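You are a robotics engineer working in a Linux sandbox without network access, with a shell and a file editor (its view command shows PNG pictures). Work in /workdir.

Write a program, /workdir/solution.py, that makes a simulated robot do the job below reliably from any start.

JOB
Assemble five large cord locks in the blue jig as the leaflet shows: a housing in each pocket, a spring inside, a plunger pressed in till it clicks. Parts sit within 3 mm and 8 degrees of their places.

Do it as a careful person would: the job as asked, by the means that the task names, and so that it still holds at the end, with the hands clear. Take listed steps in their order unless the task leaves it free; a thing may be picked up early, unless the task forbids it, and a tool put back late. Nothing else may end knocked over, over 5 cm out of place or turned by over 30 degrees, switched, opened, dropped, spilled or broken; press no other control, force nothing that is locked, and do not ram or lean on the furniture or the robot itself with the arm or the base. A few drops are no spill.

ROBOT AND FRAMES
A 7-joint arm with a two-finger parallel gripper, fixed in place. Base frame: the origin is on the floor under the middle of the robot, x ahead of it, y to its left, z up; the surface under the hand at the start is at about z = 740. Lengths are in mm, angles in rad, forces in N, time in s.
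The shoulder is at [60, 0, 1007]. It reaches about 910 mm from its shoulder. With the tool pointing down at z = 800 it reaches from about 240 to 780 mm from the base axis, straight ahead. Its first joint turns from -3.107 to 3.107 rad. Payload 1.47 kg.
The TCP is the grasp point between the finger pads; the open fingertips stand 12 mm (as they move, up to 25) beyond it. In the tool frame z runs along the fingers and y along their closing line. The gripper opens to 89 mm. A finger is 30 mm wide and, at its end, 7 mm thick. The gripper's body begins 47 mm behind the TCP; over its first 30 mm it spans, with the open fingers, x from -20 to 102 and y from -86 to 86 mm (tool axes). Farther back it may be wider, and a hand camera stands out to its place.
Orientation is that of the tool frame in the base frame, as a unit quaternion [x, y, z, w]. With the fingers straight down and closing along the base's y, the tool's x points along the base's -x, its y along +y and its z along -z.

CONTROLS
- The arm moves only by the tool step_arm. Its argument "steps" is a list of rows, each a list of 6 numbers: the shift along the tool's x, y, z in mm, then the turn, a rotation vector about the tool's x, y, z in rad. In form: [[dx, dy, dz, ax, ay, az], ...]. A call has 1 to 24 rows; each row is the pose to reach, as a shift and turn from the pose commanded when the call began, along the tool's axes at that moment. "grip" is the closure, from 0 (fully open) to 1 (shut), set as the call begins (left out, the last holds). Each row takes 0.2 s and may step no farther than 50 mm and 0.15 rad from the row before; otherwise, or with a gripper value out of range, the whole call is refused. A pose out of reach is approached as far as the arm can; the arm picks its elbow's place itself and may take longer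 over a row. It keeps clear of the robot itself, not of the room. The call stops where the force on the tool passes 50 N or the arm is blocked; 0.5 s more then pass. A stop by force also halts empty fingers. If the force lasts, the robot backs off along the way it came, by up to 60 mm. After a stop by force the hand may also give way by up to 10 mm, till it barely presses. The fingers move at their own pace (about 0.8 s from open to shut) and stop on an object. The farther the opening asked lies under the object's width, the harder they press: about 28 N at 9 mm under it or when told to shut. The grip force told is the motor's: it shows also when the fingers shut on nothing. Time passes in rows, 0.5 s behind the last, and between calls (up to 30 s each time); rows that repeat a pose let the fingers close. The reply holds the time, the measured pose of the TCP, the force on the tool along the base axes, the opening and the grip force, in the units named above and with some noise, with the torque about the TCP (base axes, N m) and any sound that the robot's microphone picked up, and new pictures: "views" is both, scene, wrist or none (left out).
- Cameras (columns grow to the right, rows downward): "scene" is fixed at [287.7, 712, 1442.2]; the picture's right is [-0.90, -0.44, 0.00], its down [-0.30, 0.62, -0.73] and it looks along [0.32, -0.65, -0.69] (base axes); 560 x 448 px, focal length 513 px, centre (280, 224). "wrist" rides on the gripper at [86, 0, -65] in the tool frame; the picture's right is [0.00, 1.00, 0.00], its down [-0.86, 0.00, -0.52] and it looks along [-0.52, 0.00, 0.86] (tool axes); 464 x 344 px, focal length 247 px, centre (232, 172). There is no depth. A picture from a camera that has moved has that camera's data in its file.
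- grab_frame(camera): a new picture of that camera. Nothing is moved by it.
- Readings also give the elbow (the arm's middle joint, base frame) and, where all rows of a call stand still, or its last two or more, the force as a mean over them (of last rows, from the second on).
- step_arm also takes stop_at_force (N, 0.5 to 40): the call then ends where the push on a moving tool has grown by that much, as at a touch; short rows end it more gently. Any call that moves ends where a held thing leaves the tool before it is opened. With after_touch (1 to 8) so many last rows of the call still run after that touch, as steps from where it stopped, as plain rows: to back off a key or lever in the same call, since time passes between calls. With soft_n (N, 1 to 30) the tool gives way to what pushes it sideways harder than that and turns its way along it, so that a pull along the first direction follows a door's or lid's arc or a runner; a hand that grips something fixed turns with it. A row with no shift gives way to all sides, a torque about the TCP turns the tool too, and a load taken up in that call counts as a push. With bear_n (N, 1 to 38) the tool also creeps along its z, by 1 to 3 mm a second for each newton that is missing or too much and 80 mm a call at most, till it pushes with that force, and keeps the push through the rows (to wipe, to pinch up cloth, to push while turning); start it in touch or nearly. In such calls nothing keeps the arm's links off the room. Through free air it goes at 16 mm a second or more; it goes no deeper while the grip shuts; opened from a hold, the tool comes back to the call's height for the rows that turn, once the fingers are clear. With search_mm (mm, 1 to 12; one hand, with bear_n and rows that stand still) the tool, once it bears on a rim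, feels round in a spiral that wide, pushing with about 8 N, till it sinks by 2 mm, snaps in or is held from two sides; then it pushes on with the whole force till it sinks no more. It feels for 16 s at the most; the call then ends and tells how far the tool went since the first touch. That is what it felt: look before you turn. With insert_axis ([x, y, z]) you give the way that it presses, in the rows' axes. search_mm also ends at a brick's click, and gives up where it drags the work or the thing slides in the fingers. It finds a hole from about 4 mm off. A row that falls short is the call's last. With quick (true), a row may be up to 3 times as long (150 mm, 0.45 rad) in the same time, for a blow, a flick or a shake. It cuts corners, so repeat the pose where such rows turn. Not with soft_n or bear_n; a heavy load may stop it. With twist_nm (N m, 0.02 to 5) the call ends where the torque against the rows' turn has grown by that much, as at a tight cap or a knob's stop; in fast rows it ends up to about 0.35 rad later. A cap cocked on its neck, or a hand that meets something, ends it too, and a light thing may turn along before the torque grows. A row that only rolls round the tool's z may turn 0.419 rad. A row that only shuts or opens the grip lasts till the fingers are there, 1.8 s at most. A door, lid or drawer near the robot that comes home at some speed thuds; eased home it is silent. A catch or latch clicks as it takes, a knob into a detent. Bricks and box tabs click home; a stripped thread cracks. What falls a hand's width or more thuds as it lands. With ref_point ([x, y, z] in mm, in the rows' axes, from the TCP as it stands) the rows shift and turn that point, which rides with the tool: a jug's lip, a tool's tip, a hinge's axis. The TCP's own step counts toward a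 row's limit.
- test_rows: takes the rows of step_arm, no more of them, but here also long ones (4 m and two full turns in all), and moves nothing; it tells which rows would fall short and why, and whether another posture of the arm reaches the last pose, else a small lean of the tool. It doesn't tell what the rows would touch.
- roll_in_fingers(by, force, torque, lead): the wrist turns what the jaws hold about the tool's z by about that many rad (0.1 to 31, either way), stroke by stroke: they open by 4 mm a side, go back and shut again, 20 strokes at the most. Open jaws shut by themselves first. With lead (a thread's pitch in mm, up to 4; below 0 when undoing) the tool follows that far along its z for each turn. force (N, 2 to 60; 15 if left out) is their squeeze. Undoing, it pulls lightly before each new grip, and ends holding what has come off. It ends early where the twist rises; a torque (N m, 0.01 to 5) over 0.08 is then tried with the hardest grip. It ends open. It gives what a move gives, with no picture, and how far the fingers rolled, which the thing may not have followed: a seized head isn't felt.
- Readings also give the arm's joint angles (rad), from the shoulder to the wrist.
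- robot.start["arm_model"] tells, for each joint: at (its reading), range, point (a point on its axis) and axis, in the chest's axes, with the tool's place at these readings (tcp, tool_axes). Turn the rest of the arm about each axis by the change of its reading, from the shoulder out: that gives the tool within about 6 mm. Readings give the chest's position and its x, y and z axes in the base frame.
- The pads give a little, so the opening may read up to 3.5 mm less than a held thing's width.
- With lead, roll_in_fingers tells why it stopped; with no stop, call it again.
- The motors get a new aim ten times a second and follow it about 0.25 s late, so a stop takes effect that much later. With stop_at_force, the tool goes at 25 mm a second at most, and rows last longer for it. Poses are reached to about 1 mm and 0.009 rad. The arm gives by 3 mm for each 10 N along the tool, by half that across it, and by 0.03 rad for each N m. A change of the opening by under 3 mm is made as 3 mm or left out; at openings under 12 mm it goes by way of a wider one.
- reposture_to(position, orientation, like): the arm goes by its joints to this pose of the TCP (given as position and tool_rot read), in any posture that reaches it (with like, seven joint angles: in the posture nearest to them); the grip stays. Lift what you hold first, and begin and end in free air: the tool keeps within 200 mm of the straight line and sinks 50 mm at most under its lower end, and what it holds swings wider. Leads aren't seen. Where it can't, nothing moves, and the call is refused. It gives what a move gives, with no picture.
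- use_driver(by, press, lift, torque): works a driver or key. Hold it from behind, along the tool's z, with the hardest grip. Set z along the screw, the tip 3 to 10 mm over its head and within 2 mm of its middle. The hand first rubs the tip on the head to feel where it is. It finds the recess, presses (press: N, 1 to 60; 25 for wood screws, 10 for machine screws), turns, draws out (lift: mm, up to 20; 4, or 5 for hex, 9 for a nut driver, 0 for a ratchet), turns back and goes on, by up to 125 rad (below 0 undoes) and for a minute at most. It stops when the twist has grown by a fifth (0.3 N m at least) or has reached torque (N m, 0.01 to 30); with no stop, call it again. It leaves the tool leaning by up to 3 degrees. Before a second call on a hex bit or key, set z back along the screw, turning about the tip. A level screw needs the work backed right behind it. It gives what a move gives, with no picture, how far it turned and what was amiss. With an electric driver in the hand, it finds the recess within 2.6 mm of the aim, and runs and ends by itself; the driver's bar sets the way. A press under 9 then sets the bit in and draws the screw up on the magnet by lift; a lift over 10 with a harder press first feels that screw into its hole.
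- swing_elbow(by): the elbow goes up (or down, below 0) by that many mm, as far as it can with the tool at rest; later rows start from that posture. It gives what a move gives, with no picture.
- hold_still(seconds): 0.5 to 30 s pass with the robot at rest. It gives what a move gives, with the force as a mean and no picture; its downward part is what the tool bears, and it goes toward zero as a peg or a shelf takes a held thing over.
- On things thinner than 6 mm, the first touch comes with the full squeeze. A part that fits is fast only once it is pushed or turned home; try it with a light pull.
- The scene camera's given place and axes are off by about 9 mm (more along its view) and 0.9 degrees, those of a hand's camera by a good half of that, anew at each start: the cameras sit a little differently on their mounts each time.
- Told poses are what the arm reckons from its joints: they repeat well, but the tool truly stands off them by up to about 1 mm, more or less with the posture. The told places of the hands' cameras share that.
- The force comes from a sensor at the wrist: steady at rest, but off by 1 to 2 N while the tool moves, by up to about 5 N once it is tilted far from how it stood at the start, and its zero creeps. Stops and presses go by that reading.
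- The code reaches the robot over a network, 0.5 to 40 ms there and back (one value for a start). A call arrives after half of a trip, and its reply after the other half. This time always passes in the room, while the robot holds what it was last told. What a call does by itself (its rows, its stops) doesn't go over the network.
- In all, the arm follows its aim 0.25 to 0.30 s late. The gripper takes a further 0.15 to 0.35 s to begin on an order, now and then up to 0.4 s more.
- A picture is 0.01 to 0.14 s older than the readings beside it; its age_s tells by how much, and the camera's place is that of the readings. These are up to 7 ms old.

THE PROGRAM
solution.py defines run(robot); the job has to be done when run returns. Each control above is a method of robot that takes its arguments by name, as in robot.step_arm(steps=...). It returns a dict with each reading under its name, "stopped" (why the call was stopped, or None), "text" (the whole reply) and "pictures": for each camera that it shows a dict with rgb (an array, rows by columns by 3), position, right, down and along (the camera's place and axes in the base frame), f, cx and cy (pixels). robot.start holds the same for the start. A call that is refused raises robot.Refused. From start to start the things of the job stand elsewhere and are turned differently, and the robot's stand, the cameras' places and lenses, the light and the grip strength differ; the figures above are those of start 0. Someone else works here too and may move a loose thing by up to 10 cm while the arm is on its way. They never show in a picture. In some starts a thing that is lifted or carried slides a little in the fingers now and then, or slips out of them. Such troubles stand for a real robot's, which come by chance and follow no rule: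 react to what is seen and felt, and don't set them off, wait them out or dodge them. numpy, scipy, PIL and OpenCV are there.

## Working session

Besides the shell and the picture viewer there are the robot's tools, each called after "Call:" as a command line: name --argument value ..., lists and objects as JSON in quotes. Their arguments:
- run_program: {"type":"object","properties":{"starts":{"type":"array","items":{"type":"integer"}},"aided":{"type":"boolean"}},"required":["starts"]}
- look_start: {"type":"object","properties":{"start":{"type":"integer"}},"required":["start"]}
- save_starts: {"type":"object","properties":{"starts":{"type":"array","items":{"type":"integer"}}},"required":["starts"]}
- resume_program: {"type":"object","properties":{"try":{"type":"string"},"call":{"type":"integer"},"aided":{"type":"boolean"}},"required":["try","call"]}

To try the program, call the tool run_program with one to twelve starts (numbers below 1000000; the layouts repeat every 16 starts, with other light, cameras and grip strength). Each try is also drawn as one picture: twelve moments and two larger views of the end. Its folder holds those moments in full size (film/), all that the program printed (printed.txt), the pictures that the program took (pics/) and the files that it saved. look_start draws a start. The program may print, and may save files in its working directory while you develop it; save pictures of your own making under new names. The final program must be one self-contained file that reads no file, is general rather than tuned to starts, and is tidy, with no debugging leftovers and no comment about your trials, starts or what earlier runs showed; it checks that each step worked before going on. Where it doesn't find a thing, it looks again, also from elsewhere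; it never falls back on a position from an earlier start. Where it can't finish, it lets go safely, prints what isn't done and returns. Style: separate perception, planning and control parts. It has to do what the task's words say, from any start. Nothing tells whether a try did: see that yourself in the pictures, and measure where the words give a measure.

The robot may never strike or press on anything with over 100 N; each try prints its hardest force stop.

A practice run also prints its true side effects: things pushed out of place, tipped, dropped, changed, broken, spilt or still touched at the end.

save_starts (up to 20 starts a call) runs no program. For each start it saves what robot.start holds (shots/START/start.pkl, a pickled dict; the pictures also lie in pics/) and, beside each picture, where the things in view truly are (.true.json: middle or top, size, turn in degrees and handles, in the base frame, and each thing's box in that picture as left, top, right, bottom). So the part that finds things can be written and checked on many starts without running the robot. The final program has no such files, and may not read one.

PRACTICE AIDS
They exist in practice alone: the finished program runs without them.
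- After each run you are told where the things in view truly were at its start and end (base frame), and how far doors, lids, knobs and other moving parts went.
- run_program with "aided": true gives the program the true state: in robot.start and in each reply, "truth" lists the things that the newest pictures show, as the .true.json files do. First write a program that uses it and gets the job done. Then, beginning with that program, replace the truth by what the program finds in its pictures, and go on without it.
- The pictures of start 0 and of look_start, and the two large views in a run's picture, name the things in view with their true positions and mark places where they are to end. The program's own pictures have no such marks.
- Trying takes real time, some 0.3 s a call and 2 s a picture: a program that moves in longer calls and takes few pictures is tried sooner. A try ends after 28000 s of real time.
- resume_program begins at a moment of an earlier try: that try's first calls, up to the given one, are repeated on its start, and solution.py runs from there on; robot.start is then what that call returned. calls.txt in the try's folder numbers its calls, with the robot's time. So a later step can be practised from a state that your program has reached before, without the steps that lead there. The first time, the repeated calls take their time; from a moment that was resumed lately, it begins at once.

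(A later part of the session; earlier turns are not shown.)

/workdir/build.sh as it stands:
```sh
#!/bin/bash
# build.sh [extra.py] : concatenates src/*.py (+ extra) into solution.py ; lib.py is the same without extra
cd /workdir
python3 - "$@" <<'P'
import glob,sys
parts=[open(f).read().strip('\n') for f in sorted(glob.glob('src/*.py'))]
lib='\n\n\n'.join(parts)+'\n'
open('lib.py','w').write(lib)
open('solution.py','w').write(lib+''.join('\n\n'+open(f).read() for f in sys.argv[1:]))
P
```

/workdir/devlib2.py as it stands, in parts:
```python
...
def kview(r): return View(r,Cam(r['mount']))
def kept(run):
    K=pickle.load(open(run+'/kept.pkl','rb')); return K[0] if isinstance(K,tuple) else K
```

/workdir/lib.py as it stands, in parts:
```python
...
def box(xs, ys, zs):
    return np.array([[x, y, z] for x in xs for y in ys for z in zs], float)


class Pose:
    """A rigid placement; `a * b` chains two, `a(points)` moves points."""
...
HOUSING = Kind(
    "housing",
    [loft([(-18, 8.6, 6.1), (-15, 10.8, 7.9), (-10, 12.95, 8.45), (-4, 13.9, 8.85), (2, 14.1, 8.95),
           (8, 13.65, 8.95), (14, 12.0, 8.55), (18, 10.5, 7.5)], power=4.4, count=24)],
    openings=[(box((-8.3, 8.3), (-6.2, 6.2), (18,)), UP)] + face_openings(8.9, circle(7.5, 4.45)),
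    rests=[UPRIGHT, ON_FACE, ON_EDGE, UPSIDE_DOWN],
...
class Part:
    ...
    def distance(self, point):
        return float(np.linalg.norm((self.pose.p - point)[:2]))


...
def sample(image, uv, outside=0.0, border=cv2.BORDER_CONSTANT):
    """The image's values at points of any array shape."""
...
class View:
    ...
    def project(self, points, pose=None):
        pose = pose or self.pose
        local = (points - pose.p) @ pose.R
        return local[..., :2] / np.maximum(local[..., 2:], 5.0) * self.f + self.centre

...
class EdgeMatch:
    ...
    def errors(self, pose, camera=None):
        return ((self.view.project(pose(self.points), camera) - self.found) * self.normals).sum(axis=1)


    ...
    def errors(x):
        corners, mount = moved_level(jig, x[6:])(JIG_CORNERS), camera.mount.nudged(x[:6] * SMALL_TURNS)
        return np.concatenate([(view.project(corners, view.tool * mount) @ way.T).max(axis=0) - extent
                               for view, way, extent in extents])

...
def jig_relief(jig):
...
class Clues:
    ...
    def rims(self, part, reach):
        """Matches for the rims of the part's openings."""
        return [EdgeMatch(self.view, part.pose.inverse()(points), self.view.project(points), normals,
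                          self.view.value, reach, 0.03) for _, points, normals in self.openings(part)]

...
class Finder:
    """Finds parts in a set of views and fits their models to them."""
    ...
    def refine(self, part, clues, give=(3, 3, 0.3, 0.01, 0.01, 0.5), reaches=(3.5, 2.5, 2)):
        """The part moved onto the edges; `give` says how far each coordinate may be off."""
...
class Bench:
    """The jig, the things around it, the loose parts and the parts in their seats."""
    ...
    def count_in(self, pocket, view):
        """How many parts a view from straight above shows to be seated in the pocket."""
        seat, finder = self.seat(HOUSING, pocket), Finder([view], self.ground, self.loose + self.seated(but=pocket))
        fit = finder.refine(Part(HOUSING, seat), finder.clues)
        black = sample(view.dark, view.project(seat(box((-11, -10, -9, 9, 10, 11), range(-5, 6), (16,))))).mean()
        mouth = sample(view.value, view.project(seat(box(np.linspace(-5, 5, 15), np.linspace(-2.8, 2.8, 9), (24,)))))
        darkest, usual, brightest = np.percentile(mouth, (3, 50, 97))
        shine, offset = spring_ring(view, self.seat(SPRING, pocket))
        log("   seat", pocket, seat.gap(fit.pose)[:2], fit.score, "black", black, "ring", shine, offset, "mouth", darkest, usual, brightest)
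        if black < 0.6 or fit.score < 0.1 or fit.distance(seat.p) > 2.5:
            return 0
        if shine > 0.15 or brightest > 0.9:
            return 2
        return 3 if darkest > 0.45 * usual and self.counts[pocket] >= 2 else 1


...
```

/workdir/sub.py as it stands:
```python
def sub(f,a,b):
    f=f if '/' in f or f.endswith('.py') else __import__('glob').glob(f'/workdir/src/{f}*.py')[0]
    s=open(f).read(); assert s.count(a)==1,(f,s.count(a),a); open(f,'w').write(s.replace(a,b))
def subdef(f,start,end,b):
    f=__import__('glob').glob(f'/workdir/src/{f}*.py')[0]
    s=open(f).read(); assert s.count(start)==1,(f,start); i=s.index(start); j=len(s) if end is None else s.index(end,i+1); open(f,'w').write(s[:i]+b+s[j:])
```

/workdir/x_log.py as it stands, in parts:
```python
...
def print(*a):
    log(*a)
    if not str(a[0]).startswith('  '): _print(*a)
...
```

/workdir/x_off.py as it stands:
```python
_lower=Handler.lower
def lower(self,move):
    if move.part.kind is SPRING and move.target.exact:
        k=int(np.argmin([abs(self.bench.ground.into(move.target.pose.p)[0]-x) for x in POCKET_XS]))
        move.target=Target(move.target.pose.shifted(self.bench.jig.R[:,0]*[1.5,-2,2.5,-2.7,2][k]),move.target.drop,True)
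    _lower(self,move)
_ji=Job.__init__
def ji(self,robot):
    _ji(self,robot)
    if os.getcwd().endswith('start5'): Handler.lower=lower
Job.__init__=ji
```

```bash
cd /workdir && cat > t_seat.py <<'E'
from devlib2 import *
import sys
for run in sys.argv[1:]:
  out={}
  for r in kept(run):
    if r['tag']=='seat':
        b=Bench.__new__(Bench); b.jig=Pose(*r['jig']); b.ground=jig_relief(b.jig); v=kview(r)
        f=Finder([v],b.ground)
        for p in (r['what'][1],min(r['what'][1]+1,4)):
            seat=b.seat(HOUSING,p); fit=f.refine(Part(HOUSING,seat),f.clues)
            blue=sample(v.blue.astype(np.float32),v.project(seat(box(range(-10,11),range(-6,7),(18,))))).mean()
            m=f.clues[0].rims(fit,2)[0]; rim=(np.abs(m.errors(fit.pose))<1.0).sum()/m.asked
            if p==r['what'][1] or r['what'][0]=='housing': out.setdefault(r['what'][0] if p==r['what'][1] else 'empty',[]).append(f'{blue:.2f}/{rim:.2f}/{fit.distance(seat.p):.1f}')
  for k in out: print(run[-6:],k,' '.join(out[k]))
E
python3 t_seat.py runs/014_start* runs/015_start0
```

```text
start1 housing 0.00/1.00/0.3 0.00/1.00/0.1 0.00/1.00/0.9 0.00/1.00/0.8 0.00/1.00/0.3 0.00/1.00/0.3
start1 empty 1.00/0.23/2.1 1.00/0.22/0.3 1.00/0.22/2.0 1.00/0.22/0.5
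start1 spring 0.00/1.00/0.2 0.00/1.00/0.4 0.00/1.00/0.9 0.00/1.00/1.0 0.00/1.00/0.4 0.00/1.00/0.4
start1 plunger 0.00/1.00/0.4 0.00/1.00/0.7 0.00/1.00/0.4 0.00/1.00/0.8
start2 housing 0.01/1.00/0.6 0.01/1.00/0.7 0.02/0.87/0.7 0.01/0.98/0.3 0.01/1.00/0.3 0.01/1.00/0.3
start2 empty 1.00/0.23/1.8 1.00/0.24/0.8 1.00/0.52/1.6 1.00/0.51/1.8
start2 spring 0.00/1.00/0.4 0.01/1.00/0.2 0.02/0.80/0.4 0.02/0.91/0.4 0.02/0.98/0.4 0.02/0.98/0.4
start2 plunger 0.01/1.00/0.1 0.01/1.00/0.3
start3 housing 0.00/1.00/0.6 0.00/1.00/0.3 0.00/1.00/0.5 0.01/1.00/0.4 0.00/1.00/0.6 0.00/1.00/0.6
start3 empty 1.00/0.22/2.1 1.00/0.22/2.1 1.00/0.22/0.3 1.00/0.22/2.0
start3 spring 0.00/1.00/0.8 0.00/1.00/0.8 0.01/1.00/0.7 0.01/1.00/0.4 0.00/1.00/0.8 0.00/1.00/0.8
start3 plunger 0.00/1.00/0.7 0.00/1.00/0.6 0.00/1.00/0.2 0.00/1.00/0.2
start4 housing 0.00/1.00/0.3 0.00/1.00/0.7 0.00/1.00/0.6 0.01/1.00/0.6 0.00/1.00/0.6 0.00/1.00/0.6
start4 empty 1.00/0.23/0.1 1.00/0.22/1.8 1.00/0.22/1.7 1.00/0.22/1.9
start4 spring 0.00/1.00/0.7 0.00/1.00/0.5 0.01/1.00/0.8 0.01/1.00/0.7 0.00/1.00/1.1 0.00/1.00/1.1
start4 plunger 0.00/1.00/0.1 0.00/1.00/0.5 0.00/1.00/0.1 0.00/1.00/0.2 0.00/1.00/0.5 0.00/1.00/0.5
start0 housing 0.00/1.00/0.5 0.00/1.00/0.4 0.00/1.00/0.4
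start0 empty 1.00/0.22/0.5
start0 spring 0.00/1.00/0.5 0.00/1.00/0.3 0.00/1.00/0.3
start0 plunger 0.00/0.08/1.1 0.00/1.00/0.6 0.00/1.00/0.6
```

```bash
cd /workdir && python3 - <<'E'
from sub import *
sub('28','''        black = sample(view.dark, view.project(seat(box((-11, -10, -9, 9, 10, 11), range(-5, 6), (16,))))).mean()
''','''        edged = sum((np.abs(rim.errors(fit.pose)) < 1).sum() / max(rim.asked, 1) for rim in finder.clues[0].rims(fit, 2))
        blue = sample(view.blue, view.project(seat(box(range(-10, 11), range(-6, 7), (18,))))).mean()
''')
sub('28','''fit.score, "black", black, "ring"''','''"rim", edged, "blue", blue, "ring"''')
sub('28',"if black < 0.6 or fit.score < 0.1 or fit.distance(seat.p) > 2.5:","if blue > 0.4 or edged < 0.55 or fit.distance(seat.p) > 2.5:")
E
./build.sh x_log.py x_off.py; python3 - <<'E'
from devlib2 import *
import lib; lib.log=lambda *a:0
for run in ('runs/014_start1','runs/014_start2','runs/015_start0'):
  for r in kept(run):
    if r['tag']=='seat':
        b=Bench.__new__(Bench); b.jig=Pose(*r['jig']); b.ground=jig_relief(b.jig); b.loose=[]; b.counts=[0]*5; p=r['what'][1]; b.counts[p]=2
        print(r['what'][0][0],b.count_in(p,kview(r)),end=' ')
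E
```

```text
h 1 h 1 h 1 h 1 h 1 s 2 s 2 s 2 s 2 s 2 p 3 p 3 p 3 p 3 h 1 h 1 h 1 h 1 h 1 s 2 s 2 s 2 s 2 s 2 p 3 p 3 h 1 h 1 s 2 s 2 p 0 p 3 
```

Call:
run_program --starts '[5,6,7,8,9,10,11,12,13,14,15,3]' --aided true

```text
start 5: the program ran to its end; ended at 1251 s after 860 calls; force stops 0; side effects: none; picture: runs/016_start5/film.png
truly, at the start (base frame, mm): large housing middle [459.0, 38.0, 758.0], turned 52.0 degrees; large spring middle [583.0, 100.0, 749.0], turned -28.0 degrees; large housing middle [535.0, 95.0, 758.0], turned 28.0 degrees; large spring middle [475.0, 210.0, 749.0], turned 68.0 degrees; large housing middle [552.0, 170.0, 758.0], turned -87.0 degrees; large spring middle [452.0, 142.0, 749.0], turned 55.0 degrees; large housing middle [638.0, 333.0, 758.0], turned 105.0 degrees; large spring middle [511.0, 214.0, 749.0], turned 40.0 degrees; large housing middle [718.0, 25.0, 758.0], turned 26.0 degrees; large spring middle [472.0, 101.0, 749.0], turned -101.0 degrees; large plunger middle [596.0, -32.0, 745.0], turned 97.0 degrees; large plunger middle [680.0, 107.0, 745.0], turned 158.0 degrees; large plunger middle [574.0, 288.0, 745.0], turned 161.0 degrees; large plunger middle [611.0, -124.0, 745.0], turned -21.0 degrees; large plunger middle [675.0, 286.0, 745.0], turned -126.0 degrees
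truly, at the end (base frame, mm): large housing middle [640.0, 130.0, 764.0], turned 90.0 degrees; large housing middle [640.0, 176.0, 764.0], turned 90.0 degrees; large housing middle [641.0, 222.0, 764.0], turned -90.0 degrees; large housing middle [640.0, 38.0, 764.0], turned 90.0 degrees; large housing middle [640.0, 84.0, 764.0], turned 90.0 degrees; large plunger middle [641.0, 222.0, 778.0], turned 89.0 degrees; large plunger middle [640.0, 130.0, 778.0], turned 90.0 degrees; large plunger middle [640.0, 176.0, 778.0], turned 90.0 degrees; large plunger middle [640.0, 38.0, 778.0], turned 89.0 degrees; large plunger middle [640.0, 84.0, 778.0], turned 89.0 degrees; plunger holder middle [790.0, 85.0, 746.0], turned -90.0 degrees; spring peg bar middle [730.0, 175.0, 749.0], turned -90.0 degrees; stop collar middle [690.0, -170.0, 750.0], turned -90.0 degrees; press nest middle [550.0, -170.0, 753.0], turned -90.0 degrees; press nest middle [620.0, -195.0, 753.0], turned -90.0 degrees; return spring middle [760.0, -175.0, 762.0], turned -90.0 degrees
Pocket 3, housing: it doesn't go in; looking again.
Pocket 2, plunger: it is gone from its place; looking again.
Pocket 3, plunger: it doesn't go in; looking again.
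Pocket 5, plunger: it doesn't go in; looking again.
5 of 5 cord locks are assembled.
sim 1250s real 1799s cpu 142s

start 6: the program ran to its end; ended at 1704 s after 1205 calls; force stops 0; side effects: lk plunger4 is still touched; picture: runs/016_start6/film.png
truly, at the start (base frame, mm): large housing middle [497.0, 167.0, 758.0], turned 3.0 degrees; large housing middle [474.0, 66.0, 758.0], turned 125.0 degrees; large spring middle [720.0, 283.0, 749.0], turned 75.0 degrees; large housing middle [527.0, 103.0, 758.0], turned 115.0 degrees; large spring middle [574.0, -104.0, 749.0], turned -99.0 degrees; large housing middle [335.0, 115.0, 758.0], turned -131.0 degrees; large spring middle [403.0, 76.0, 749.0], turned -161.0 degrees; large housing middle [499.0, 18.0, 758.0], turned 80.0 degrees; large spring middle [451.0, -61.0, 749.0], turned 132.0 degrees; large plunger middle [628.0, -102.0, 745.0], turned -60.0 degrees; large plunger middle [757.0, 64.0, 745.0], turned 26.0 degrees; large plunger middle [608.0, 288.0, 745.0], turned -133.0 degrees; large plunger middle [738.0, -146.0, 745.0], turned -9.0 degrees; large plunger middle [661.0, -38.0, 745.0], turned -141.0 degrees; sample case middle [550.0, 455.0, 759.0], turned -90.0 degrees; blue sample lock middle [675.0, 359.0, 749.0], turned -83.0 degrees
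truly, at the end (base frame, mm): large housing middle [590.0, 172.0, 764.0], turned 90.0 degrees; large spring middle [499.0, 90.0, 744.0], turned 102.0 degrees; large housing middle [590.0, -13.0, 764.0], turned 90.0 degrees; large housing middle [590.0, 34.0, 764.0], turned 90.0 degrees; large plunger middle [480.0, 169.0, 745.0], turned -158.0 degrees; large plunger middle [500.0, 10.0, 745.0], turned 1.0 degrees; large plunger middle [590.0, 172.0, 778.0], turned 91.0 degrees; spring peg bar middle [650.0, 129.0, 749.0], turned -91.0 degrees; press nest middle [500.0, -220.0, 753.0], turned -90.0 degrees; plunger holder middle [730.0, 50.0, 746.0], turned -89.0 degrees; press nest middle [570.0, -245.0, 753.0], turned -90.0 degrees; stop collar middle [640.0, -220.0, 750.0], turned -90.0 degrees; press nest middle [510.0, -280.0, 753.0], turned -90.0 degrees; return spring middle [710.0, -225.0, 762.0], turned -90.0 degrees; stop collar middle [640.0, -280.0, 750.0], turned -90.0 degrees; lock leaflet middle [889.0, 80.0, 873.0], turned -90.0 degrees
Pocket 2, plunger: it doesn't show in pocket 2; looking again.
Pocket 2, plunger: it doesn't go in; looking again.
Pocket 2, plunger: it doesn't go in; looking again.
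Pocket 2, plunger: no way there; looking again.
Pocket 2, plunger: it slipped out of the fingers; looking again.
Pocket 2, plunger: it doesn't go in; looking again.
Pocket 2, plunger: it doesn't go in; looking again.
Pocket 2, plunger: it is gone from its place; looking again.
Pocket 3, plunger: it doesn't show in pocket 3; looking again.
Pocket 3, plunger: it doesn't go in; looking again.
ble()
    ~~~~~~~~~~~~^^
  File "solution.py", line 2022, in assemble
    self.fill(KINDS[count], pocket) if count < len(KINDS) else self.press(pocket)
    ~~~~~~~~~^^^^^^^^^^^^^^^^^^^^^^
  File "solution.py", line 1996, in fill
    or self.try_parts(own, pocket) or self.try_parts(near)) and self.surveys_left:
       ~~~~~~~~~~~~~~^^^^^^^^^^^^^
  File "solution.py", line 1985, in try_parts
    if self.shift_part(part, pocket):
       ~~~~~~~~~~~~~~~^^^^^^^^^^^^^^
  File "solution.py", line 1968, in shift_part
    handler.lower(move)
    ~~~~~~~~~~~~~^^^^^^
  File "solution.py", line 1796, in lower
    log("lower", probe, "at", self.bench.jig.R.T @ (arm.pose.p - goal.p))
    ~~~^^^^^^^^^^^^^^^^^^^^^^^^^^^^^^^^^^^^^^^^^^^^^^^^^^^^^^^^^^^^^^^^^^
  File "solution.py", line 2067, in log
    JOB.append(1); raise Cap('time cap')
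                   ^^^^^^^^^^^^^^^^^^^^^
<run_path>.Cap: time cap

sim 1704s real 2489s cpu 291s

start 7: the program ran to its end; ended at 1709 s after 1247 calls; force stops 0; side effects: none; picture: runs/016_start7/film.png
truly, at the start (base frame, mm): large housing middle [484.0, 45.0, 758.0], turned -73.0 degrees; large spring middle [491.0, 226.0, 749.0], turned 52.0 degrees; large housing middle [509.0, 102.0, 758.0], turned -11.0 degrees; large spring middle [541.0, 333.0, 749.0], turned -93.0 degrees; large housing middle [682.0, -101.0, 758.0], turned -79.0 degrees; large spring middle [417.0, 264.0, 749.0], turned -105.0 degrees; large housing middle [372.0, 158.0, 758.0], turned -159.0 degrees; large housing middle [537.0, 55.0, 758.0], turned 1.0 degrees; large spring middle [548.0, 95.0, 749.0], turned -166.0 degrees; large plunger middle [577.0, -114.0, 745.0], turned 156.0 degrees; large plunger middle [527.0, 268.0, 745.0], turned 127.0 degrees; large plunger middle [633.0, 329.0, 745.0], turned 78.0 degrees; large plunger middle [544.0, -49.0, 745.0], turned -166.0 degrees; large plunger middle [673.0, 13.0, 745.0], turned -86.0 degrees; press nest middle [500.0, -170.0, 753.0], turned -90.0 degrees; press nest middle [510.0, -230.0, 753.0], turned -90.0 degrees
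truly, at the end (base frame, mm): large housing middle [590.0, 84.0, 764.0], turned 90.0 degrees; large housing middle [590.0, 176.0, 764.0], turned 90.0 degrees; large spring middle [590.0, 84.0, 758.0], turned -23.0 degrees; large housing middle [590.0, 222.0, 764.0], turned -90.0 degrees; large housing middle [590.0, 130.0, 764.0], turned 90.0 degrees; large plunger middle [591.0, 176.0, 779.0], turned 91.0 degrees; large plunger middle [490.0, 131.0, 745.0], turned -163.0 degrees; large plunger middle [591.0, 221.0, 779.0], turned 90.0 degrees; large plunger middle [673.0, 13.0, 745.0], turned -86.0 degrees; spring peg bar middle [680.0, 175.0, 749.0], turned -90.0 degrees; plunger holder middle [740.0, 85.0, 746.0], turned -90.0 degrees; blue sample lock middle [675.0, 409.0, 749.0], turned -83.0 degrees; sample case middle [550.0, 505.0, 759.0], turned -90.0 degrees; yellow sample lock middle [753.0, 409.0, 749.0], turned -87.0 degrees; orange sample lock middle [675.0, 471.0, 749.0], turned -95.0 degrees; lock leaflet middle [895.0, 117.0, 873.0], turned -90.0 degrees
Pocket 1, plunger: it doesn't show in pocket 1; looking again.
Pocket 1, plunger: it doesn't go in; looking again.
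Pocket 1, plunger: it doesn't go in; looking again.
Pocket 1, plunger: it doesn't go in; looking again.
Pocket 1, plunger: it is gone from its place; looking again.
Pocket 1, plunger: it doesn't go in; looking again.
Pocket 1, plunger: it doesn't go in; looking again.
Pocket 2, plunger: no way there; looking again.
Pocket 2, plunger: it doesn't show in pocket 2; looking again.
Pocket 2, plunger: no way there; looking again.
Pocket 2, plunger: no way there; looking again.
Pocket 2, plunger: it doesn't go in; looking again.
Pocket 2, plunger: it doesn't go in; looking again.
~~^^^^^^^^^^^^^
  File "solution.py", line 1985, in try_parts
    if self.shift_part(part, pocket):
       ~~~~~~~~~~~~~~~^^^^^^^^^^^^^^
  File "solution.py", line 1957, in shift_part
    keep("hover", self.arm.reading, move)
    ~~~~^^^^^^^^^^^^^^^^^^^^^^^^^^^^^^^^^
  File "solution.py", line 2082, in keep
    t=min(T,key=lambda t:np.linalg.norm(t['centre']-P.p)); log('   truth',tag,t['centre']-P.p,'tool',(t['centre']-P.p)@tool_pose(r).R,'tilt',t.get('tilt'),'yaw',t.get('yaw'),'exp',math.degrees(math.acos(min(1,P.R[2,2]))))
                                                           ~~~^^^^^^^^^^^^^^^^^^^^^^^^^^^^^^^^^^^^^^^^^^^^^^^^^^^^^^^^^^^^^^^^^^^^^^^^^^^^^^^^^^^^^^^^^^^^^^^^^^^^^^^^^^^^^^^^^^^^^^^^^^^^^^^^^^^^^^^^^^^^^^^^^^^^^^^^^^^^^^^
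  File "solution.py", line 2067, in log
    JOB.append(1); raise Cap('time cap')
                   ^^^^^^^^^^^^^^^^^^^^^
<run_path>.Cap: time cap

sim 1709s real 2479s cpu 215s

start 8: the program ran to its end; ended at 884 s after 597 calls; force stops 0; side effects: none; picture: runs/016_start8/film.png
truly, at the start (base frame, mm): large housing middle [475.0, 271.0, 758.0], turned 19.0 degrees; large spring middle [576.0, 106.0, 749.0], turned 137.0 degrees; large housing middle [679.0, 186.0, 758.0], turned -129.0 degrees; large housing middle [618.0, 360.0, 758.0], turned -172.0 degrees; large spring middle [701.0, 115.0, 749.0], turned -140.0 degrees; large housing middle [577.0, 189.0, 758.0], turned -176.0 degrees; large spring middle [760.0, 236.0, 749.0], turned -8.0 degrees; large housing middle [623.0, -93.0, 758.0], turned -67.0 degrees; large spring middle [516.0, 40.0, 749.0], turned -119.0 degrees; large plunger middle [538.0, 293.0, 745.0], turned -156.0 degrees; large plunger middle [693.0, 60.0, 745.0], turned -47.0 degrees; large plunger middle [742.0, -18.0, 745.0], turned -179.0 degrees; large plunger middle [428.0, -20.0, 745.0], turned -78.0 degrees; large plunger middle [795.0, -44.0, 745.0], turned -69.0 degrees; press nest middle [550.0, -120.0, 753.0], turned -90.0 degrees; press nest middle [560.0, -180.0, 753.0], turned -90.0 degrees
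truly, at the end (base frame, mm): large housing middle [640.0, 272.0, 764.0], turned 90.0 degrees; large housing middle [641.0, 180.0, 764.0], turned -90.0 degrees; large housing middle [640.0, 134.0, 764.0], turned -90.0 degrees; large housing middle [641.0, 226.0, 764.0], turned -90.0 degrees; large housing middle [640.0, 88.0, 764.0], turned 90.0 degrees; large plunger middle [641.0, 226.0, 778.0], turned 91.0 degrees; large plunger middle [640.0, 272.0, 778.0], turned 90.0 degrees; large plunger middle [641.0, 180.0, 778.0], turned 91.0 degrees; large plunger middle [640.0, 88.0, 778.0], turned 90.0 degrees; large plunger middle [640.0, 134.0, 778.0], turned 90.0 degrees; plunger holder middle [790.0, 135.0, 746.0], turned -90.0 degrees; spring peg bar middle [730.0, 225.0, 749.0], turned -90.0 degrees; stop collar middle [690.0, -120.0, 750.0], turned -90.0 degrees; press nest middle [550.0, -120.0, 753.0], turned -90.0 degrees; press nest middle [620.0, -145.0, 753.0], turned -90.0 degrees; return spring middle [760.0, -125.0, 762.0], turned -90.0 degrees
5 of 5 cord locks are assembled.
sim 884s real 1313s cpu 108s

start 9: the program ran to its end; ended at 1078 s after 683 calls; force stops 0; side effects: none; picture: runs/016_start9/film.png
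truly, at the start (base frame, mm): large housing middle [507.0, -393.0, 758.0], turned 59.0 degrees; large spring middle [796.0, -434.0, 749.0], turned 17.0 degrees; large housing middle [575.0, -301.0, 758.0], turned 135.0 degrees; large spring middle [611.0, -431.0, 749.0], turned 136.0 degrees; large housing middle [502.0, -319.0, 758.0], turned 43.0 degrees; large spring middle [433.0, -533.0, 749.0], turned 50.0 degrees; large housing middle [503.0, -543.0, 758.0], turned -107.0 degrees; large spring middle [544.0, -574.0, 761.0], turned -6.0 degrees; large housing middle [524.0, -673.0, 758.0], turned -17.0 degrees; large spring middle [583.0, -440.0, 749.0], turned 87.0 degrees; large plunger middle [546.0, -218.0, 745.0], turned 171.0 degrees; large plunger middle [563.0, -647.0, 745.0], turned 22.0 degrees; large plunger middle [643.0, -330.0, 762.0], turned -96.0 degrees; large plunger middle [505.0, -248.0, 745.0], turned -10.0 degrees; large plunger middle [440.0, -612.0, 745.0], turned -58.0 degrees
truly, at the end (base frame, mm): large housing middle [581.0, -396.0, 764.0], turned -135.0 degrees; large housing middle [613.0, -363.0, 764.0], turned -135.0 degrees; large housing middle [645.0, -331.0, 764.0], turned 45.0 degrees; large housing middle [547.0, -429.0, 764.0], turned 45.0 degrees; large spring middle [493.0, -531.0, 744.0], turned -178.0 degrees; large housing middle [514.0, -461.0, 764.0], turned 45.0 degrees; large plunger middle [645.0, -331.0, 778.0], turned 45.0 degrees; large plunger middle [547.0, -429.0, 778.0], turned 44.0 degrees; large plunger middle [580.0, -396.0, 778.0], turned -135.0 degrees; large plunger middle [613.0, -363.0, 778.0], turned 45.0 degrees; large plunger middle [440.0, -612.0, 745.0], turned -58.0 degrees;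 spring peg bar middle [616.0, -497.0, 749.0], turned -137.0 degrees; plunger holder middle [654.0, -534.0, 746.0], turned -135.0 degrees; lock leaflet middle [791.0, -607.0, 873.0], turned -135.0 degrees; stop collar middle [403.0, -643.0, 750.0], turned -135.0 degrees; press nest middle [304.0, -544.0, 753.0], turned -135.0 degrees
Pocket 3, housing: it slipped out of the fingers; looking again.
Pocket 4, spring: it slipped out of the fingers; looking again.
Pocket 5, spring: it is gone from its place; looking again.
Not done: pocket 5 has no spring, no plunger.
4 of 5 cord locks are assembled.
sim 1078s real 1632s cpu 186s

start 10: the program ran to its end; ended at 1239 s after 794 calls; force stops 0; side effects: none; picture: runs/016_start10/film.png
truly, at the start (base frame, mm): large housing middle [506.0, -308.0, 758.0], turned -147.0 degrees; large spring middle [620.0, -538.0, 749.0], turned 178.0 degrees; large housing middle [275.0, -318.0, 758.0], turned -49.0 degrees; large spring middle [458.0, -530.0, 749.0], turned -155.0 degrees; large housing middle [193.0, -479.0, 758.0], turned -175.0 degrees; large spring middle [313.0, -559.0, 749.0], turned 18.0 degrees; large housing middle [530.0, -426.0, 758.0], turned -72.0 degrees; large spring middle [636.0, -440.0, 749.0], turned 48.0 degrees; large housing middle [379.0, -465.0, 758.0], turned 104.0 degrees; large spring middle [336.0, -371.0, 749.0], turned -46.0 degrees; large plunger middle [435.0, -339.0, 745.0], turned -131.0 degrees; large plunger middle [249.0, -558.0, 745.0], turned 108.0 degrees; large plunger middle [297.0, -510.0, 745.0], turned -126.0 degrees; large plunger middle [303.0, -442.0, 745.0], turned 127.0 degrees; large plunger middle [347.0, -619.0, 745.0], turned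 45.0 degrees; press nest middle [163.0, -615.0, 753.0], turned -135.0 degrees
truly, at the end (base frame, mm): large housing middle [504.0, -402.0, 764.0], turned -135.0 degrees; large spring middle [373.0, -532.0, 758.0], turned 66.0 degrees; large housing middle [439.0, -467.0, 764.0], turned -135.0 degrees; large housing middle [407.0, -499.0, 764.0], turned 45.0 degrees; large housing middle [374.0, -531.0, 764.0], turned -135.0 degrees; large housing middle [471.0, -434.0, 764.0], turned 45.0 degrees; large plunger middle [471.0, -434.0, 778.0], turned -135.0 degrees; large plunger middle [439.0, -467.0, 778.0], turned 45.0 degrees; large plunger middle [418.0, -473.0, 768.0], turned 16.0 degrees; large plunger middle [504.0, -402.0, 778.0], turned 47.0 degrees; large plunger middle [407.0, -499.0, 778.0], turned 45.0 degrees; spring peg bar middle [534.0, -498.0, 749.0], turned -135.0 degrees; plunger holder middle [513.0, -604.0, 746.0], turned -135.0 degrees; press nest middle [163.0, -615.0, 753.0], turned -135.0 degrees; stop collar middle [262.0, -714.0, 750.0], turned -135.0 degrees; press nest middle [195.0, -682.0, 753.0], turned -135.0 degrees
Pocket 2, housing: it is gone from its place; looking again.
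Pocket 2, plunger: it slipped out of the fingers; looking again.
Pocket 2, plunger: it slipped out of the fingers; looking again.
Pocket 3, plunger: it slipped out of the fingers; looking again.
Not done: pocket 5 has no plunger.
4 of 5 cord locks are assembled.
sim 1239s real 1899s cpu 256s

start 11: the program ran to its end; ended at 1428 s after 884 calls; force stops 0; side effects: none; picture: runs/016_start11/film.png
truly, at the start (base frame, mm): large housing middle [729.0, -17.0, 758.0], turned 64.0 degrees; large spring middle [543.0, 92.0, 749.0], turned 106.0 degrees; large housing middle [593.0, -97.0, 758.0], turned 64.0 degrees; large spring middle [694.0, 172.0, 755.0], turned 115.0 degrees; large housing middle [498.0, 221.0, 758.0], turned -100.0 degrees; large spring middle [500.0, 41.0, 749.0], turned 40.0 degrees; large housing middle [622.0, 223.0, 758.0], turned 105.0 degrees; large spring middle [576.0, 131.0, 749.0], turned 128.0 degrees; large housing middle [691.0, -107.0, 758.0], turned -82.0 degrees; large spring middle [738.0, 68.0, 749.0], turned 100.0 degrees; large plunger middle [484.0, 73.0, 745.0], turned -92.0 degrees; large plunger middle [609.0, 168.0, 745.0], turned -30.0 degrees; large plunger middle [712.0, 258.0, 745.0], turned -161.0 degrees; large plunger middle [781.0, -113.0, 745.0], turned -96.0 degrees; large plunger middle [821.0, 237.0, 745.0], turned 179.0 degrees
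truly, at the end (base frame, mm): large housing middle [690.0, 34.0, 764.0], turned 90.0 degrees; large housing middle [690.0, 126.0, 764.0], turned 90.0 degrees; large housing middle [498.0, 221.0, 758.0], turned -100.0 degrees; large spring middle [500.0, 41.0, 749.0], turned 40.0 degrees; large housing middle [690.0, 80.0, 764.0], turned 90.0 degrees; large housing middle [690.0, -12.0, 764.0], turned -90.0 degrees; large plunger middle [690.0, 126.0, 778.0], turned 89.0 degrees; large plunger middle [690.0, 80.0, 778.0], turned 89.0 degrees; large plunger middle [690.0, 34.0, 778.0], turned 91.0 degrees; large plunger middle [690.0, -12.0, 778.0], turned 91.0 degrees; large plunger middle [821.0, 237.0, 745.0], turned 179.0 degrees; plunger holder middle [840.0, 35.0, 746.0], turned -90.0 degrees; spring peg bar middle [780.0, 125.0, 749.0], turned -90.0 degrees; stop collar middle [740.0, -220.0, 750.0], turned -90.0 degrees; press nest middle [600.0, -220.0, 753.0], turned -90.0 degrees; press nest middle [670.0, -245.0, 753.0], turned -90.0 degrees
Pocket 1, housing: the fingers closed to 0.0 mm; looking again.
Pocket 1, housing: the fingers closed to 0.0 mm; looking again.
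Pocket 1, housing: the fingers closed to 0.0 mm; looking again.
Pocket 1, housing: the fingers closed to 0.0 mm; looking again.
Pocket 1, housing: the fingers closed to 0.0 mm; looking again.
Pocket 1, housing: the fingers closed to 0.0 mm; looking again.
Pocket 1, housing: the fingers closed to 0.0 mm; looking again.
Pocket 1, housing: the fingers closed to 0.0 mm; looking again.
Pocket 1, housing: the fingers closed to 0.0 mm; looking again.
Pocket 1, housing: the fingers closed to 0.0 mm; looking again.
Pocket 2, housing: the fingers closed to 0.0 mm; looking again.
Pocket 2, housing: the fingers closed to 0.0 mm; looking again.
Pocket 2, housing: the fingers closed to 0.0 mm; looking again.
Pocket 2, housing: the fingers closed to 0.0 mm; looking again.
Pocket 2, housing: the fingers closed to 0.0 mm; looking again.
Pocket 2, housing: the fingers closed to 0.0 mm; looking again.
Pocket 2, housing: the fingers closed to 0.0 mm; looking again.
Pocket 2, housing: the fingers closed to 0.0 mm; looking again.
Pocket 4, plunger: it slipped out of the fingers; looking again.
Not done: pocket 1 has no housing, no spring, no plunger.
4 of 5 cord locks are assembled.
sim 1428s real 2004s cpu 267s

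start 12: the program ran to its end; ended at 935 s after 611 calls; force stops 0; side effects: none; picture: runs/016_start12/film.png
truly, at the start (base frame, mm): large housing middle [683.0, -22.0, 758.0], turned 33.0 degrees; large spring middle [564.0, -108.0, 749.0], turned 111.0 degrees; large housing middle [493.0, -166.0, 758.0], turned -148.0 degrees; large spring middle [669.0, -252.0, 749.0], turned 64.0 degrees; large housing middle [788.0, -227.0, 758.0], turned 52.0 degrees; large spring middle [818.0, 77.0, 749.0], turned 31.0 degrees; large housing middle [660.0, -205.0, 758.0], turned -17.0 degrees; large spring middle [816.0, 38.0, 749.0], turned 83.0 degrees; large housing middle [689.0, -140.0, 758.0], turned -80.0 degrees; large spring middle [565.0, -39.0, 749.0], turned -96.0 degrees; large plunger middle [791.0, 116.0, 745.0], turned 167.0 degrees; large plunger middle [571.0, 49.0, 745.0], turned 30.0 degrees; large plunger middle [670.0, 184.0, 745.0], turned -37.0 degrees; large plunger middle [733.0, -242.0, 745.0], turned -93.0 degrees; large plunger middle [509.0, -238.0, 745.0], turned 79.0 degrees; sample case middle [600.0, 355.0, 759.0], turned -90.0 degrees
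truly, at the end (base frame, mm): large housing middle [640.0, 72.0, 764.0], turned 90.0 degrees; large housing middle [640.0, -20.0, 764.0], turned 90.0 degrees; large housing middle [640.0, -112.0, 764.0], turned 90.0 degrees; large housing middle [640.0, -66.0, 764.0], turned -90.0 degrees; large housing middle [640.0, 26.0, 764.0], turned 90.0 degrees; large plunger middle [640.0, -20.0, 778.0], turned 90.0 degrees; large plunger middle [640.0, 72.0, 778.0], turned 90.0 degrees; large plunger middle [640.0, 26.0, 778.0], turned 92.0 degrees; large plunger middle [640.0, -66.0, 778.0], turned 90.0 degrees; large plunger middle [640.0, -112.0, 778.0], turned 91.0 degrees; plunger holder middle [790.0, -65.0, 746.0], turned -90.0 degrees; spring peg bar middle [730.0, 25.0, 749.0], turned -90.0 degrees; stop collar middle [690.0, -320.0, 750.0], turned -90.0 degrees; press nest middle [550.0, -320.0, 753.0], turned -90.0 degrees; press nest middle [620.0, -345.0, 753.0], turned -90.0 degrees; return spring middle [760.0, -325.0, 762.0], turned -90.0 degrees
5 of 5 cord locks are assembled.
sim 935s real 1407s cpu 127s

start 13: the program ran to its end; ended at 1701 s after 1251 calls; force stops 0; side effects: none; picture: runs/016_start13/film.png
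truly, at the start (base frame, mm): large housing middle [529.0, -28.0, 758.0], turned 149.0 degrees; large spring middle [769.0, -66.0, 749.0], turned 10.0 degrees; large housing middle [464.0, -155.0, 758.0], turned -85.0 degrees; large spring middle [650.0, 260.0, 749.0], turned -159.0 degrees; large housing middle [758.0, -135.0, 758.0], turned 2.0 degrees; large spring middle [447.0, 248.0, 749.0], turned -54.0 degrees; large housing middle [390.0, 83.0, 758.0], turned 49.0 degrees; large spring middle [453.0, -14.0, 749.0], turned 131.0 degrees; large housing middle [603.0, 232.0, 758.0], turned -55.0 degrees; large spring middle [716.0, -89.0, 749.0], turned -90.0 degrees; large plunger middle [644.0, 167.0, 745.0], turned -152.0 degrees; large plunger middle [493.0, -105.0, 745.0], turned 60.0 degrees; large plunger middle [605.0, -166.0, 745.0], turned -92.0 degrees; large plunger middle [629.0, -103.0, 745.0], turned -12.0 degrees; large plunger middle [663.0, -44.0, 745.0], turned -80.0 degrees; spring peg bar middle [680.0, 125.0, 749.0], turned -90.0 degrees
truly, at the end (base frame, mm): large housing middle [590.0, 80.0, 764.0], turned -90.0 degrees; large housing middle [590.0, 33.0, 764.0], turned 90.0 degrees; large housing middle [590.0, -12.0, 764.0], turned -90.0 degrees; large housing middle [590.0, 172.0, 764.0], turned 90.0 degrees; large housing middle [590.0, 125.0, 764.0], turned 90.0 degrees; large plunger middle [591.0, 125.0, 779.0], turned -91.0 degrees; large plunger middle [591.0, 172.0, 779.0], turned 90.0 degrees; large plunger middle [605.0, -166.0, 745.0], turned -92.0 degrees; large plunger middle [629.0, -103.0, 745.0], turned -12.0 degrees; large plunger middle [500.0, 90.0, 745.0], turned -78.0 degrees; spring peg bar middle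 [680.0, 125.0, 749.0], turned -90.0 degrees; plunger holder middle [740.0, 35.0, 746.0], turned -90.0 degrees; blue sample lock middle [675.0, 359.0, 749.0], turned -83.0 degrees; press nest middle [500.0, -220.0, 753.0], turned -90.0 degrees; sample case middle [550.0, 455.0, 759.0], turned -90.0 degrees; press nest middle [570.0, -245.0, 753.0], turned -90.0 degrees
Pocket 1, plunger: it doesn't show in pocket 1; looking again.
Pocket 1, plunger: it doesn't go in; looking again.
Pocket 1, plunger: it doesn't go in; looking again.
Pocket 1, plunger: it doesn't go in; looking again.
Pocket 1, plunger: it doesn't go in; looking again.
Pocket 1, plunger: no way there; looking again.
Pocket 2, plunger: it doesn't show in pocket 2; looking again.
Pocket 2, plunger: it doesn't go in; looking again.
Pocket 2, plunger: it doesn't go in; looking again.
Pocket 2, plunger: no way there; looking again.
Pocket 2, plunger: no way there; looking again.
^^^^^^^^^^^^^^^^^^^^
  File "solution.py", line 1996, in fill
    or self.try_parts(own, pocket) or self.try_parts(near)) and self.surveys_left:
       ~~~~~~~~~~~~~~^^^^^^^^^^^^^
  File "solution.py", line 1985, in try_parts
    if self.shift_part(part, pocket):
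       ~~~~~~~~~~~~~~~^^^^^^^^^^^^^^
  File "solution.py", line 1948, in shift_part
    views = self.inspect(part)
  File "solution.py", line 1924, in inspect
    shown = not views or self.bench.confirm(part, views)
                         ~~~~~~~~~~~~~~~~~~^^^^^^^^^^^^^
  File "solution.py", line 1093, in confirm
    log("   confirm", part.kind.name, part.pose.gap(fit.pose), fit.score, fit.detail)
    ~~~^^^^^^^^^^^^^^^^^^^^^^^^^^^^^^^^^^^^^^^^^^^^^^^^^^^^^^^^^^^^^^^^^^^^^^^^^^^^^^
  File "solution.py", line 2067, in log
    JOB.append(1); raise Cap('time cap')
                   ^^^^^^^^^^^^^^^^^^^^^
<run_path>.Cap: time cap

sim 1700s real 2444s cpu 209s

start 14: the program ran to its end; ended at 1701 s after 1213 calls; force stops 0; side effects: lk plunger5 is still touched; picture: runs/016_start14/film.png
truly, at the start (base frame, mm): large housing middle [771.0, 26.0, 758.0], turned 178.0 degrees; large spring middle [414.0, -190.0, 749.0], turned -93.0 degrees; large housing middle [482.0, -69.0, 758.0], turned 139.0 degrees; large spring middle [639.0, -382.0, 749.0], turned 39.0 degrees; large housing middle [668.0, -324.0, 758.0], turned -145.0 degrees; large spring middle [485.0, -303.0, 749.0], turned 38.0 degrees; large housing middle [518.0, 29.0, 758.0], turned 51.0 degrees; large spring middle [730.0, -57.0, 749.0], turned -115.0 degrees; large housing middle [598.0, -18.0, 758.0], turned 31.0 degrees; large spring middle [660.0, -23.0, 761.0], turned 106.0 degrees; large plunger middle [480.0, -414.0, 745.0], turned -91.0 degrees; large plunger middle [436.0, -249.0, 745.0], turned -31.0 degrees; large plunger middle [766.0, -152.0, 745.0], turned 150.0 degrees; large plunger middle [590.0, -169.0, 761.0], turned 112.0 degrees; large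 plunger middle [695.0, -395.0, 745.0], turned 104.0 degrees; sample case middle [550.0, 205.0, 759.0], turned -90.0 degrees
truly, at the end (base frame, mm): large housing middle [590.0, -262.0, 764.0], turned 90.0 degrees; large housing middle [590.0, -78.0, 764.0], turned 91.0 degrees; large housing middle [590.0, -216.0, 764.0], turned 90.0 degrees; large housing middle [590.0, -170.0, 764.0], turned -90.0 degrees; large housing middle [591.0, -124.0, 764.0], turned -90.0 degrees; large plunger middle [440.0, -241.0, 745.0], turned -32.0 degrees; large plunger middle [590.0, -78.0, 779.0], turned -89.0 degrees; large plunger middle [480.0, -160.0, 745.0], turned -66.0 degrees; large plunger middle [591.0, -123.0, 779.0], turned 90.0 degrees; large plunger middle [587.0, -122.0, 806.0], turned -90.0 degrees; spring peg bar middle [653.0, -61.0, 749.0], turned -93.0 degrees; plunger holder middle [740.0, -215.0, 746.0], turned -90.0 degrees; blue sample lock middle [675.0, 109.0, 749.0], turned -83.0 degrees; lock leaflet middle [899.0, -183.0, 873.0], turned -90.0 degrees; orange sample lock middle [675.0, 171.0, 749.0], turned -95.0 degrees; purple sample lock middle [753.0, 171.0, 749.0], turned -93.0 degrees
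Pocket 1, plunger: it doesn't show in pocket 1; looking again.
Pocket 1, plunger: it doesn't go in; looking again.
Pocket 1, plunger: it doesn't go in; looking again.
Pocket 1, plunger: it doesn't go in; looking again.
Pocket 1, plunger: it doesn't go in; looking again.
Pocket 1, plunger: it doesn't go in; looking again.
Pocket 1, plunger: it doesn't go in; looking again.
Pocket 2, plunger: it doesn't show in pocket 2; looking again.
Pocket 2, plunger: it doesn't go in; looking again.
Pocket 2, plunger: it doesn't go in; looking again.
ble()
    ~~~~~~~~~~~~^^
  File "solution.py", line 2022, in assemble
    self.fill(KINDS[count], pocket) if count < len(KINDS) else self.press(pocket)
    ~~~~~~~~~^^^^^^^^^^^^^^^^^^^^^^
  File "solution.py", line 1996, in fill
    or self.try_parts(own, pocket) or self.try_parts(near)) and self.surveys_left:
       ~~~~~~~~~~~~~~^^^^^^^^^^^^^
  File "solution.py", line 1985, in try_parts
    if self.shift_part(part, pocket):
       ~~~~~~~~~~~~~~~^^^^^^^^^^^^^^
  File "solution.py", line 1968, in shift_part
    handler.lower(move)
    ~~~~~~~~~~~~~^^^^^^
  File "solution.py", line 1796, in lower
    log("lower", probe, "at", self.bench.jig.R.T @ (arm.pose.p - goal.p))
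    ~~~^^^^^^^^^^^^^^^^^^^^^^^^^^^^^^^^^^^^^^^^^^^^^^^^^^^^^^^^^^^^^^^^^^
  File "solution.py", line 2067, in log
    JOB.append(1); raise Cap('time cap')
                   ^^^^^^^^^^^^^^^^^^^^^
<run_path>.Cap: time cap

sim 1701s real 2514s cpu 231s

start 15: the program ran to its end; ended at 1095 s after 706 calls; force stops 0; side effects: none; picture: runs/016_start15/film.png
truly, at the start (base frame, mm): large housing middle [589.0, 112.0, 758.0], turned 173.0 degrees; large spring middle [519.0, 80.0, 749.0], turned -61.0 degrees; large housing middle [597.0, 197.0, 758.0], turned -13.0 degrees; large spring middle [570.0, 77.0, 749.0], turned 49.0 degrees; large housing middle [532.0, -107.0, 758.0], turned -153.0 degrees; large spring middle [873.0, 63.0, 749.0], turned 23.0 degrees; large housing middle [704.0, -91.0, 758.0], turned 90.0 degrees; large spring middle [534.0, 196.0, 749.0], turned -157.0 degrees; large housing middle [648.0, -72.0, 758.0], turned -38.0 degrees; large spring middle [787.0, -61.0, 749.0], turned -149.0 degrees; large plunger middle [646.0, 130.0, 745.0], turned -34.0 degrees; large plunger middle [793.0, -24.0, 745.0], turned 178.0 degrees; large plunger middle [559.0, -36.0, 745.0], turned -84.0 degrees; large plunger middle [525.0, 6.0, 745.0], turned 162.0 degrees; large plunger middle [764.0, -118.0, 745.0], turned -14.0 degrees; press nest middle [600.0, -220.0, 753.0], turned -90.0 degrees
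truly, at the end (base frame, mm): large housing middle [690.0, 126.0, 764.0], turned -90.0 degrees; large housing middle [690.0, 172.0, 764.0], turned 90.0 degrees; large housing middle [690.0, -13.0, 764.0], turned 90.0 degrees; large housing middle [690.0, 33.0, 764.0], turned -90.0 degrees; large spring middle [657.0, 99.0, 744.0], turned -18.0 degrees; large housing middle [690.0, 79.0, 764.0], turned 90.0 degrees; large plunger middle [690.0, 172.0, 778.0], turned 92.0 degrees; large plunger middle [690.0, 126.0, 778.0], turned 88.0 degrees; large plunger middle [499.0, 89.0, 745.0], turned 11.0 degrees; large plunger middle [690.0, 79.0, 778.0], turned 89.0 degrees; large plunger middle [690.0, 33.0, 778.0], turned 91.0 degrees; spring peg bar middle [780.0, 125.0, 749.0], turned -90.0 degrees; plunger holder middle [840.0, 35.0, 746.0], turned -90.0 degrees; lock leaflet middle [986.0, 100.0, 873.0], turned -91.0 degrees; stop collar middle [740.0, -220.0, 750.0], turned -90.0 degrees; press nest middle [600.0, -220.0, 753.0], turned -90.0 degrees
Pocket 2, spring: it slipped out of the fingers; looking again.
Pocket 5, spring: the fingers closed to 0.0 mm; looking again.
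Pocket 5, spring: it is gone from its place; looking again.
Pocket 5, spring: the fingers met something on the way down; looking again.
Pocket 5, spring: it is gone from its place; looking again.
Pocket 5, spring: it is gone from its place; looking again.
Pocket 5, spring: it is gone from its place; looking again.
Pocket 5, spring: it is gone from its place; looking again.
Pocket 5, spring: it is gone from its place; looking again.
Pocket 5, spring: it is gone from its place; looking again.
Not done: pocket 5 has no spring, no plunger.
4 of 5 cord locks are assembled.
sim 1095s real 1658s cpu 198s

start 3: the program ran to its end; ended at 982 s after 639 calls; force stops 0; side effects: none; picture: runs/016_start3/film.png
truly, at the start (base frame, mm): large housing middle [457.0, 57.0, 758.0], turned 67.0 degrees; large spring middle [776.0, 212.0, 749.0], turned -66.0 degrees; large housing middle [689.0, 85.0, 758.0], turned -82.0 degrees; large spring middle [632.0, -126.0, 749.0], turned 89.0 degrees; large housing middle [673.0, 253.0, 758.0], turned 145.0 degrees; large spring middle [569.0, 56.0, 749.0], turned 2.0 degrees; large housing middle [393.0, 10.0, 758.0], turned -23.0 degrees; large spring middle [489.0, -81.0, 749.0], turned 97.0 degrees; large housing middle [606.0, 163.0, 758.0], turned -47.0 degrees; large spring middle [517.0, 205.0, 749.0], turned -6.0 degrees; large plunger middle [736.0, -156.0, 745.0], turned 67.0 degrees; large plunger middle [495.0, 146.0, 745.0], turned -129.0 degrees; large plunger middle [707.0, -29.0, 745.0], turned -130.0 degrees; large plunger middle [695.0, -83.0, 745.0], turned 142.0 degrees; large plunger middle [574.0, -151.0, 745.0], turned -143.0 degrees; press nest middle [560.0, -280.0, 753.0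], turned -90.0 degrees
truly, at the end (base frame, mm): large housing middle [640.0, 34.0, 764.0], turned 90.0 degrees; large housing middle [640.0, 80.0, 764.0], turned 90.0 degrees; large housing middle [640.0, 126.0, 764.0], turned -90.0 degrees; large housing middle [640.0, -12.0, 764.0], turned -90.0 degrees; large housing middle [640.0, 172.0, 764.0], turned 90.0 degrees; large plunger middle [640.0, -12.0, 778.0], turned 90.0 degrees; large plunger middle [640.0, 126.0, 778.0], turned 88.0 degrees; large plunger middle [640.0, 172.0, 778.0], turned 91.0 degrees; large plunger middle [640.0, 80.0, 778.0], turned -90.0 degrees; large plunger middle [640.0, 34.0, 778.0], turned 90.0 degrees; plunger holder middle [790.0, 35.0, 746.0], turned -90.0 degrees; spring peg bar middle [730.0, 125.0, 749.0], turned -90.0 degrees; stop collar middle [690.0, -220.0, 750.0], turned -90.0 degrees; press nest middle [550.0, -220.0, 753.0], turned -90.0 degrees; press nest middle [620.0, -245.0, 753.0], turned -90.0 degrees; return spring middle [760.0, -225.0, 762.0], turned -90.0 degrees
Pocket 3, plunger: it slipped out of the fingers; looking again.
Pocket 3, plunger: it slipped out of the fingers; looking again.
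Pocket 3, plunger: it is gone from its place; looking again.
5 of 5 cord locks are assembled.
sim 982s real 1503s cpu 150s
```

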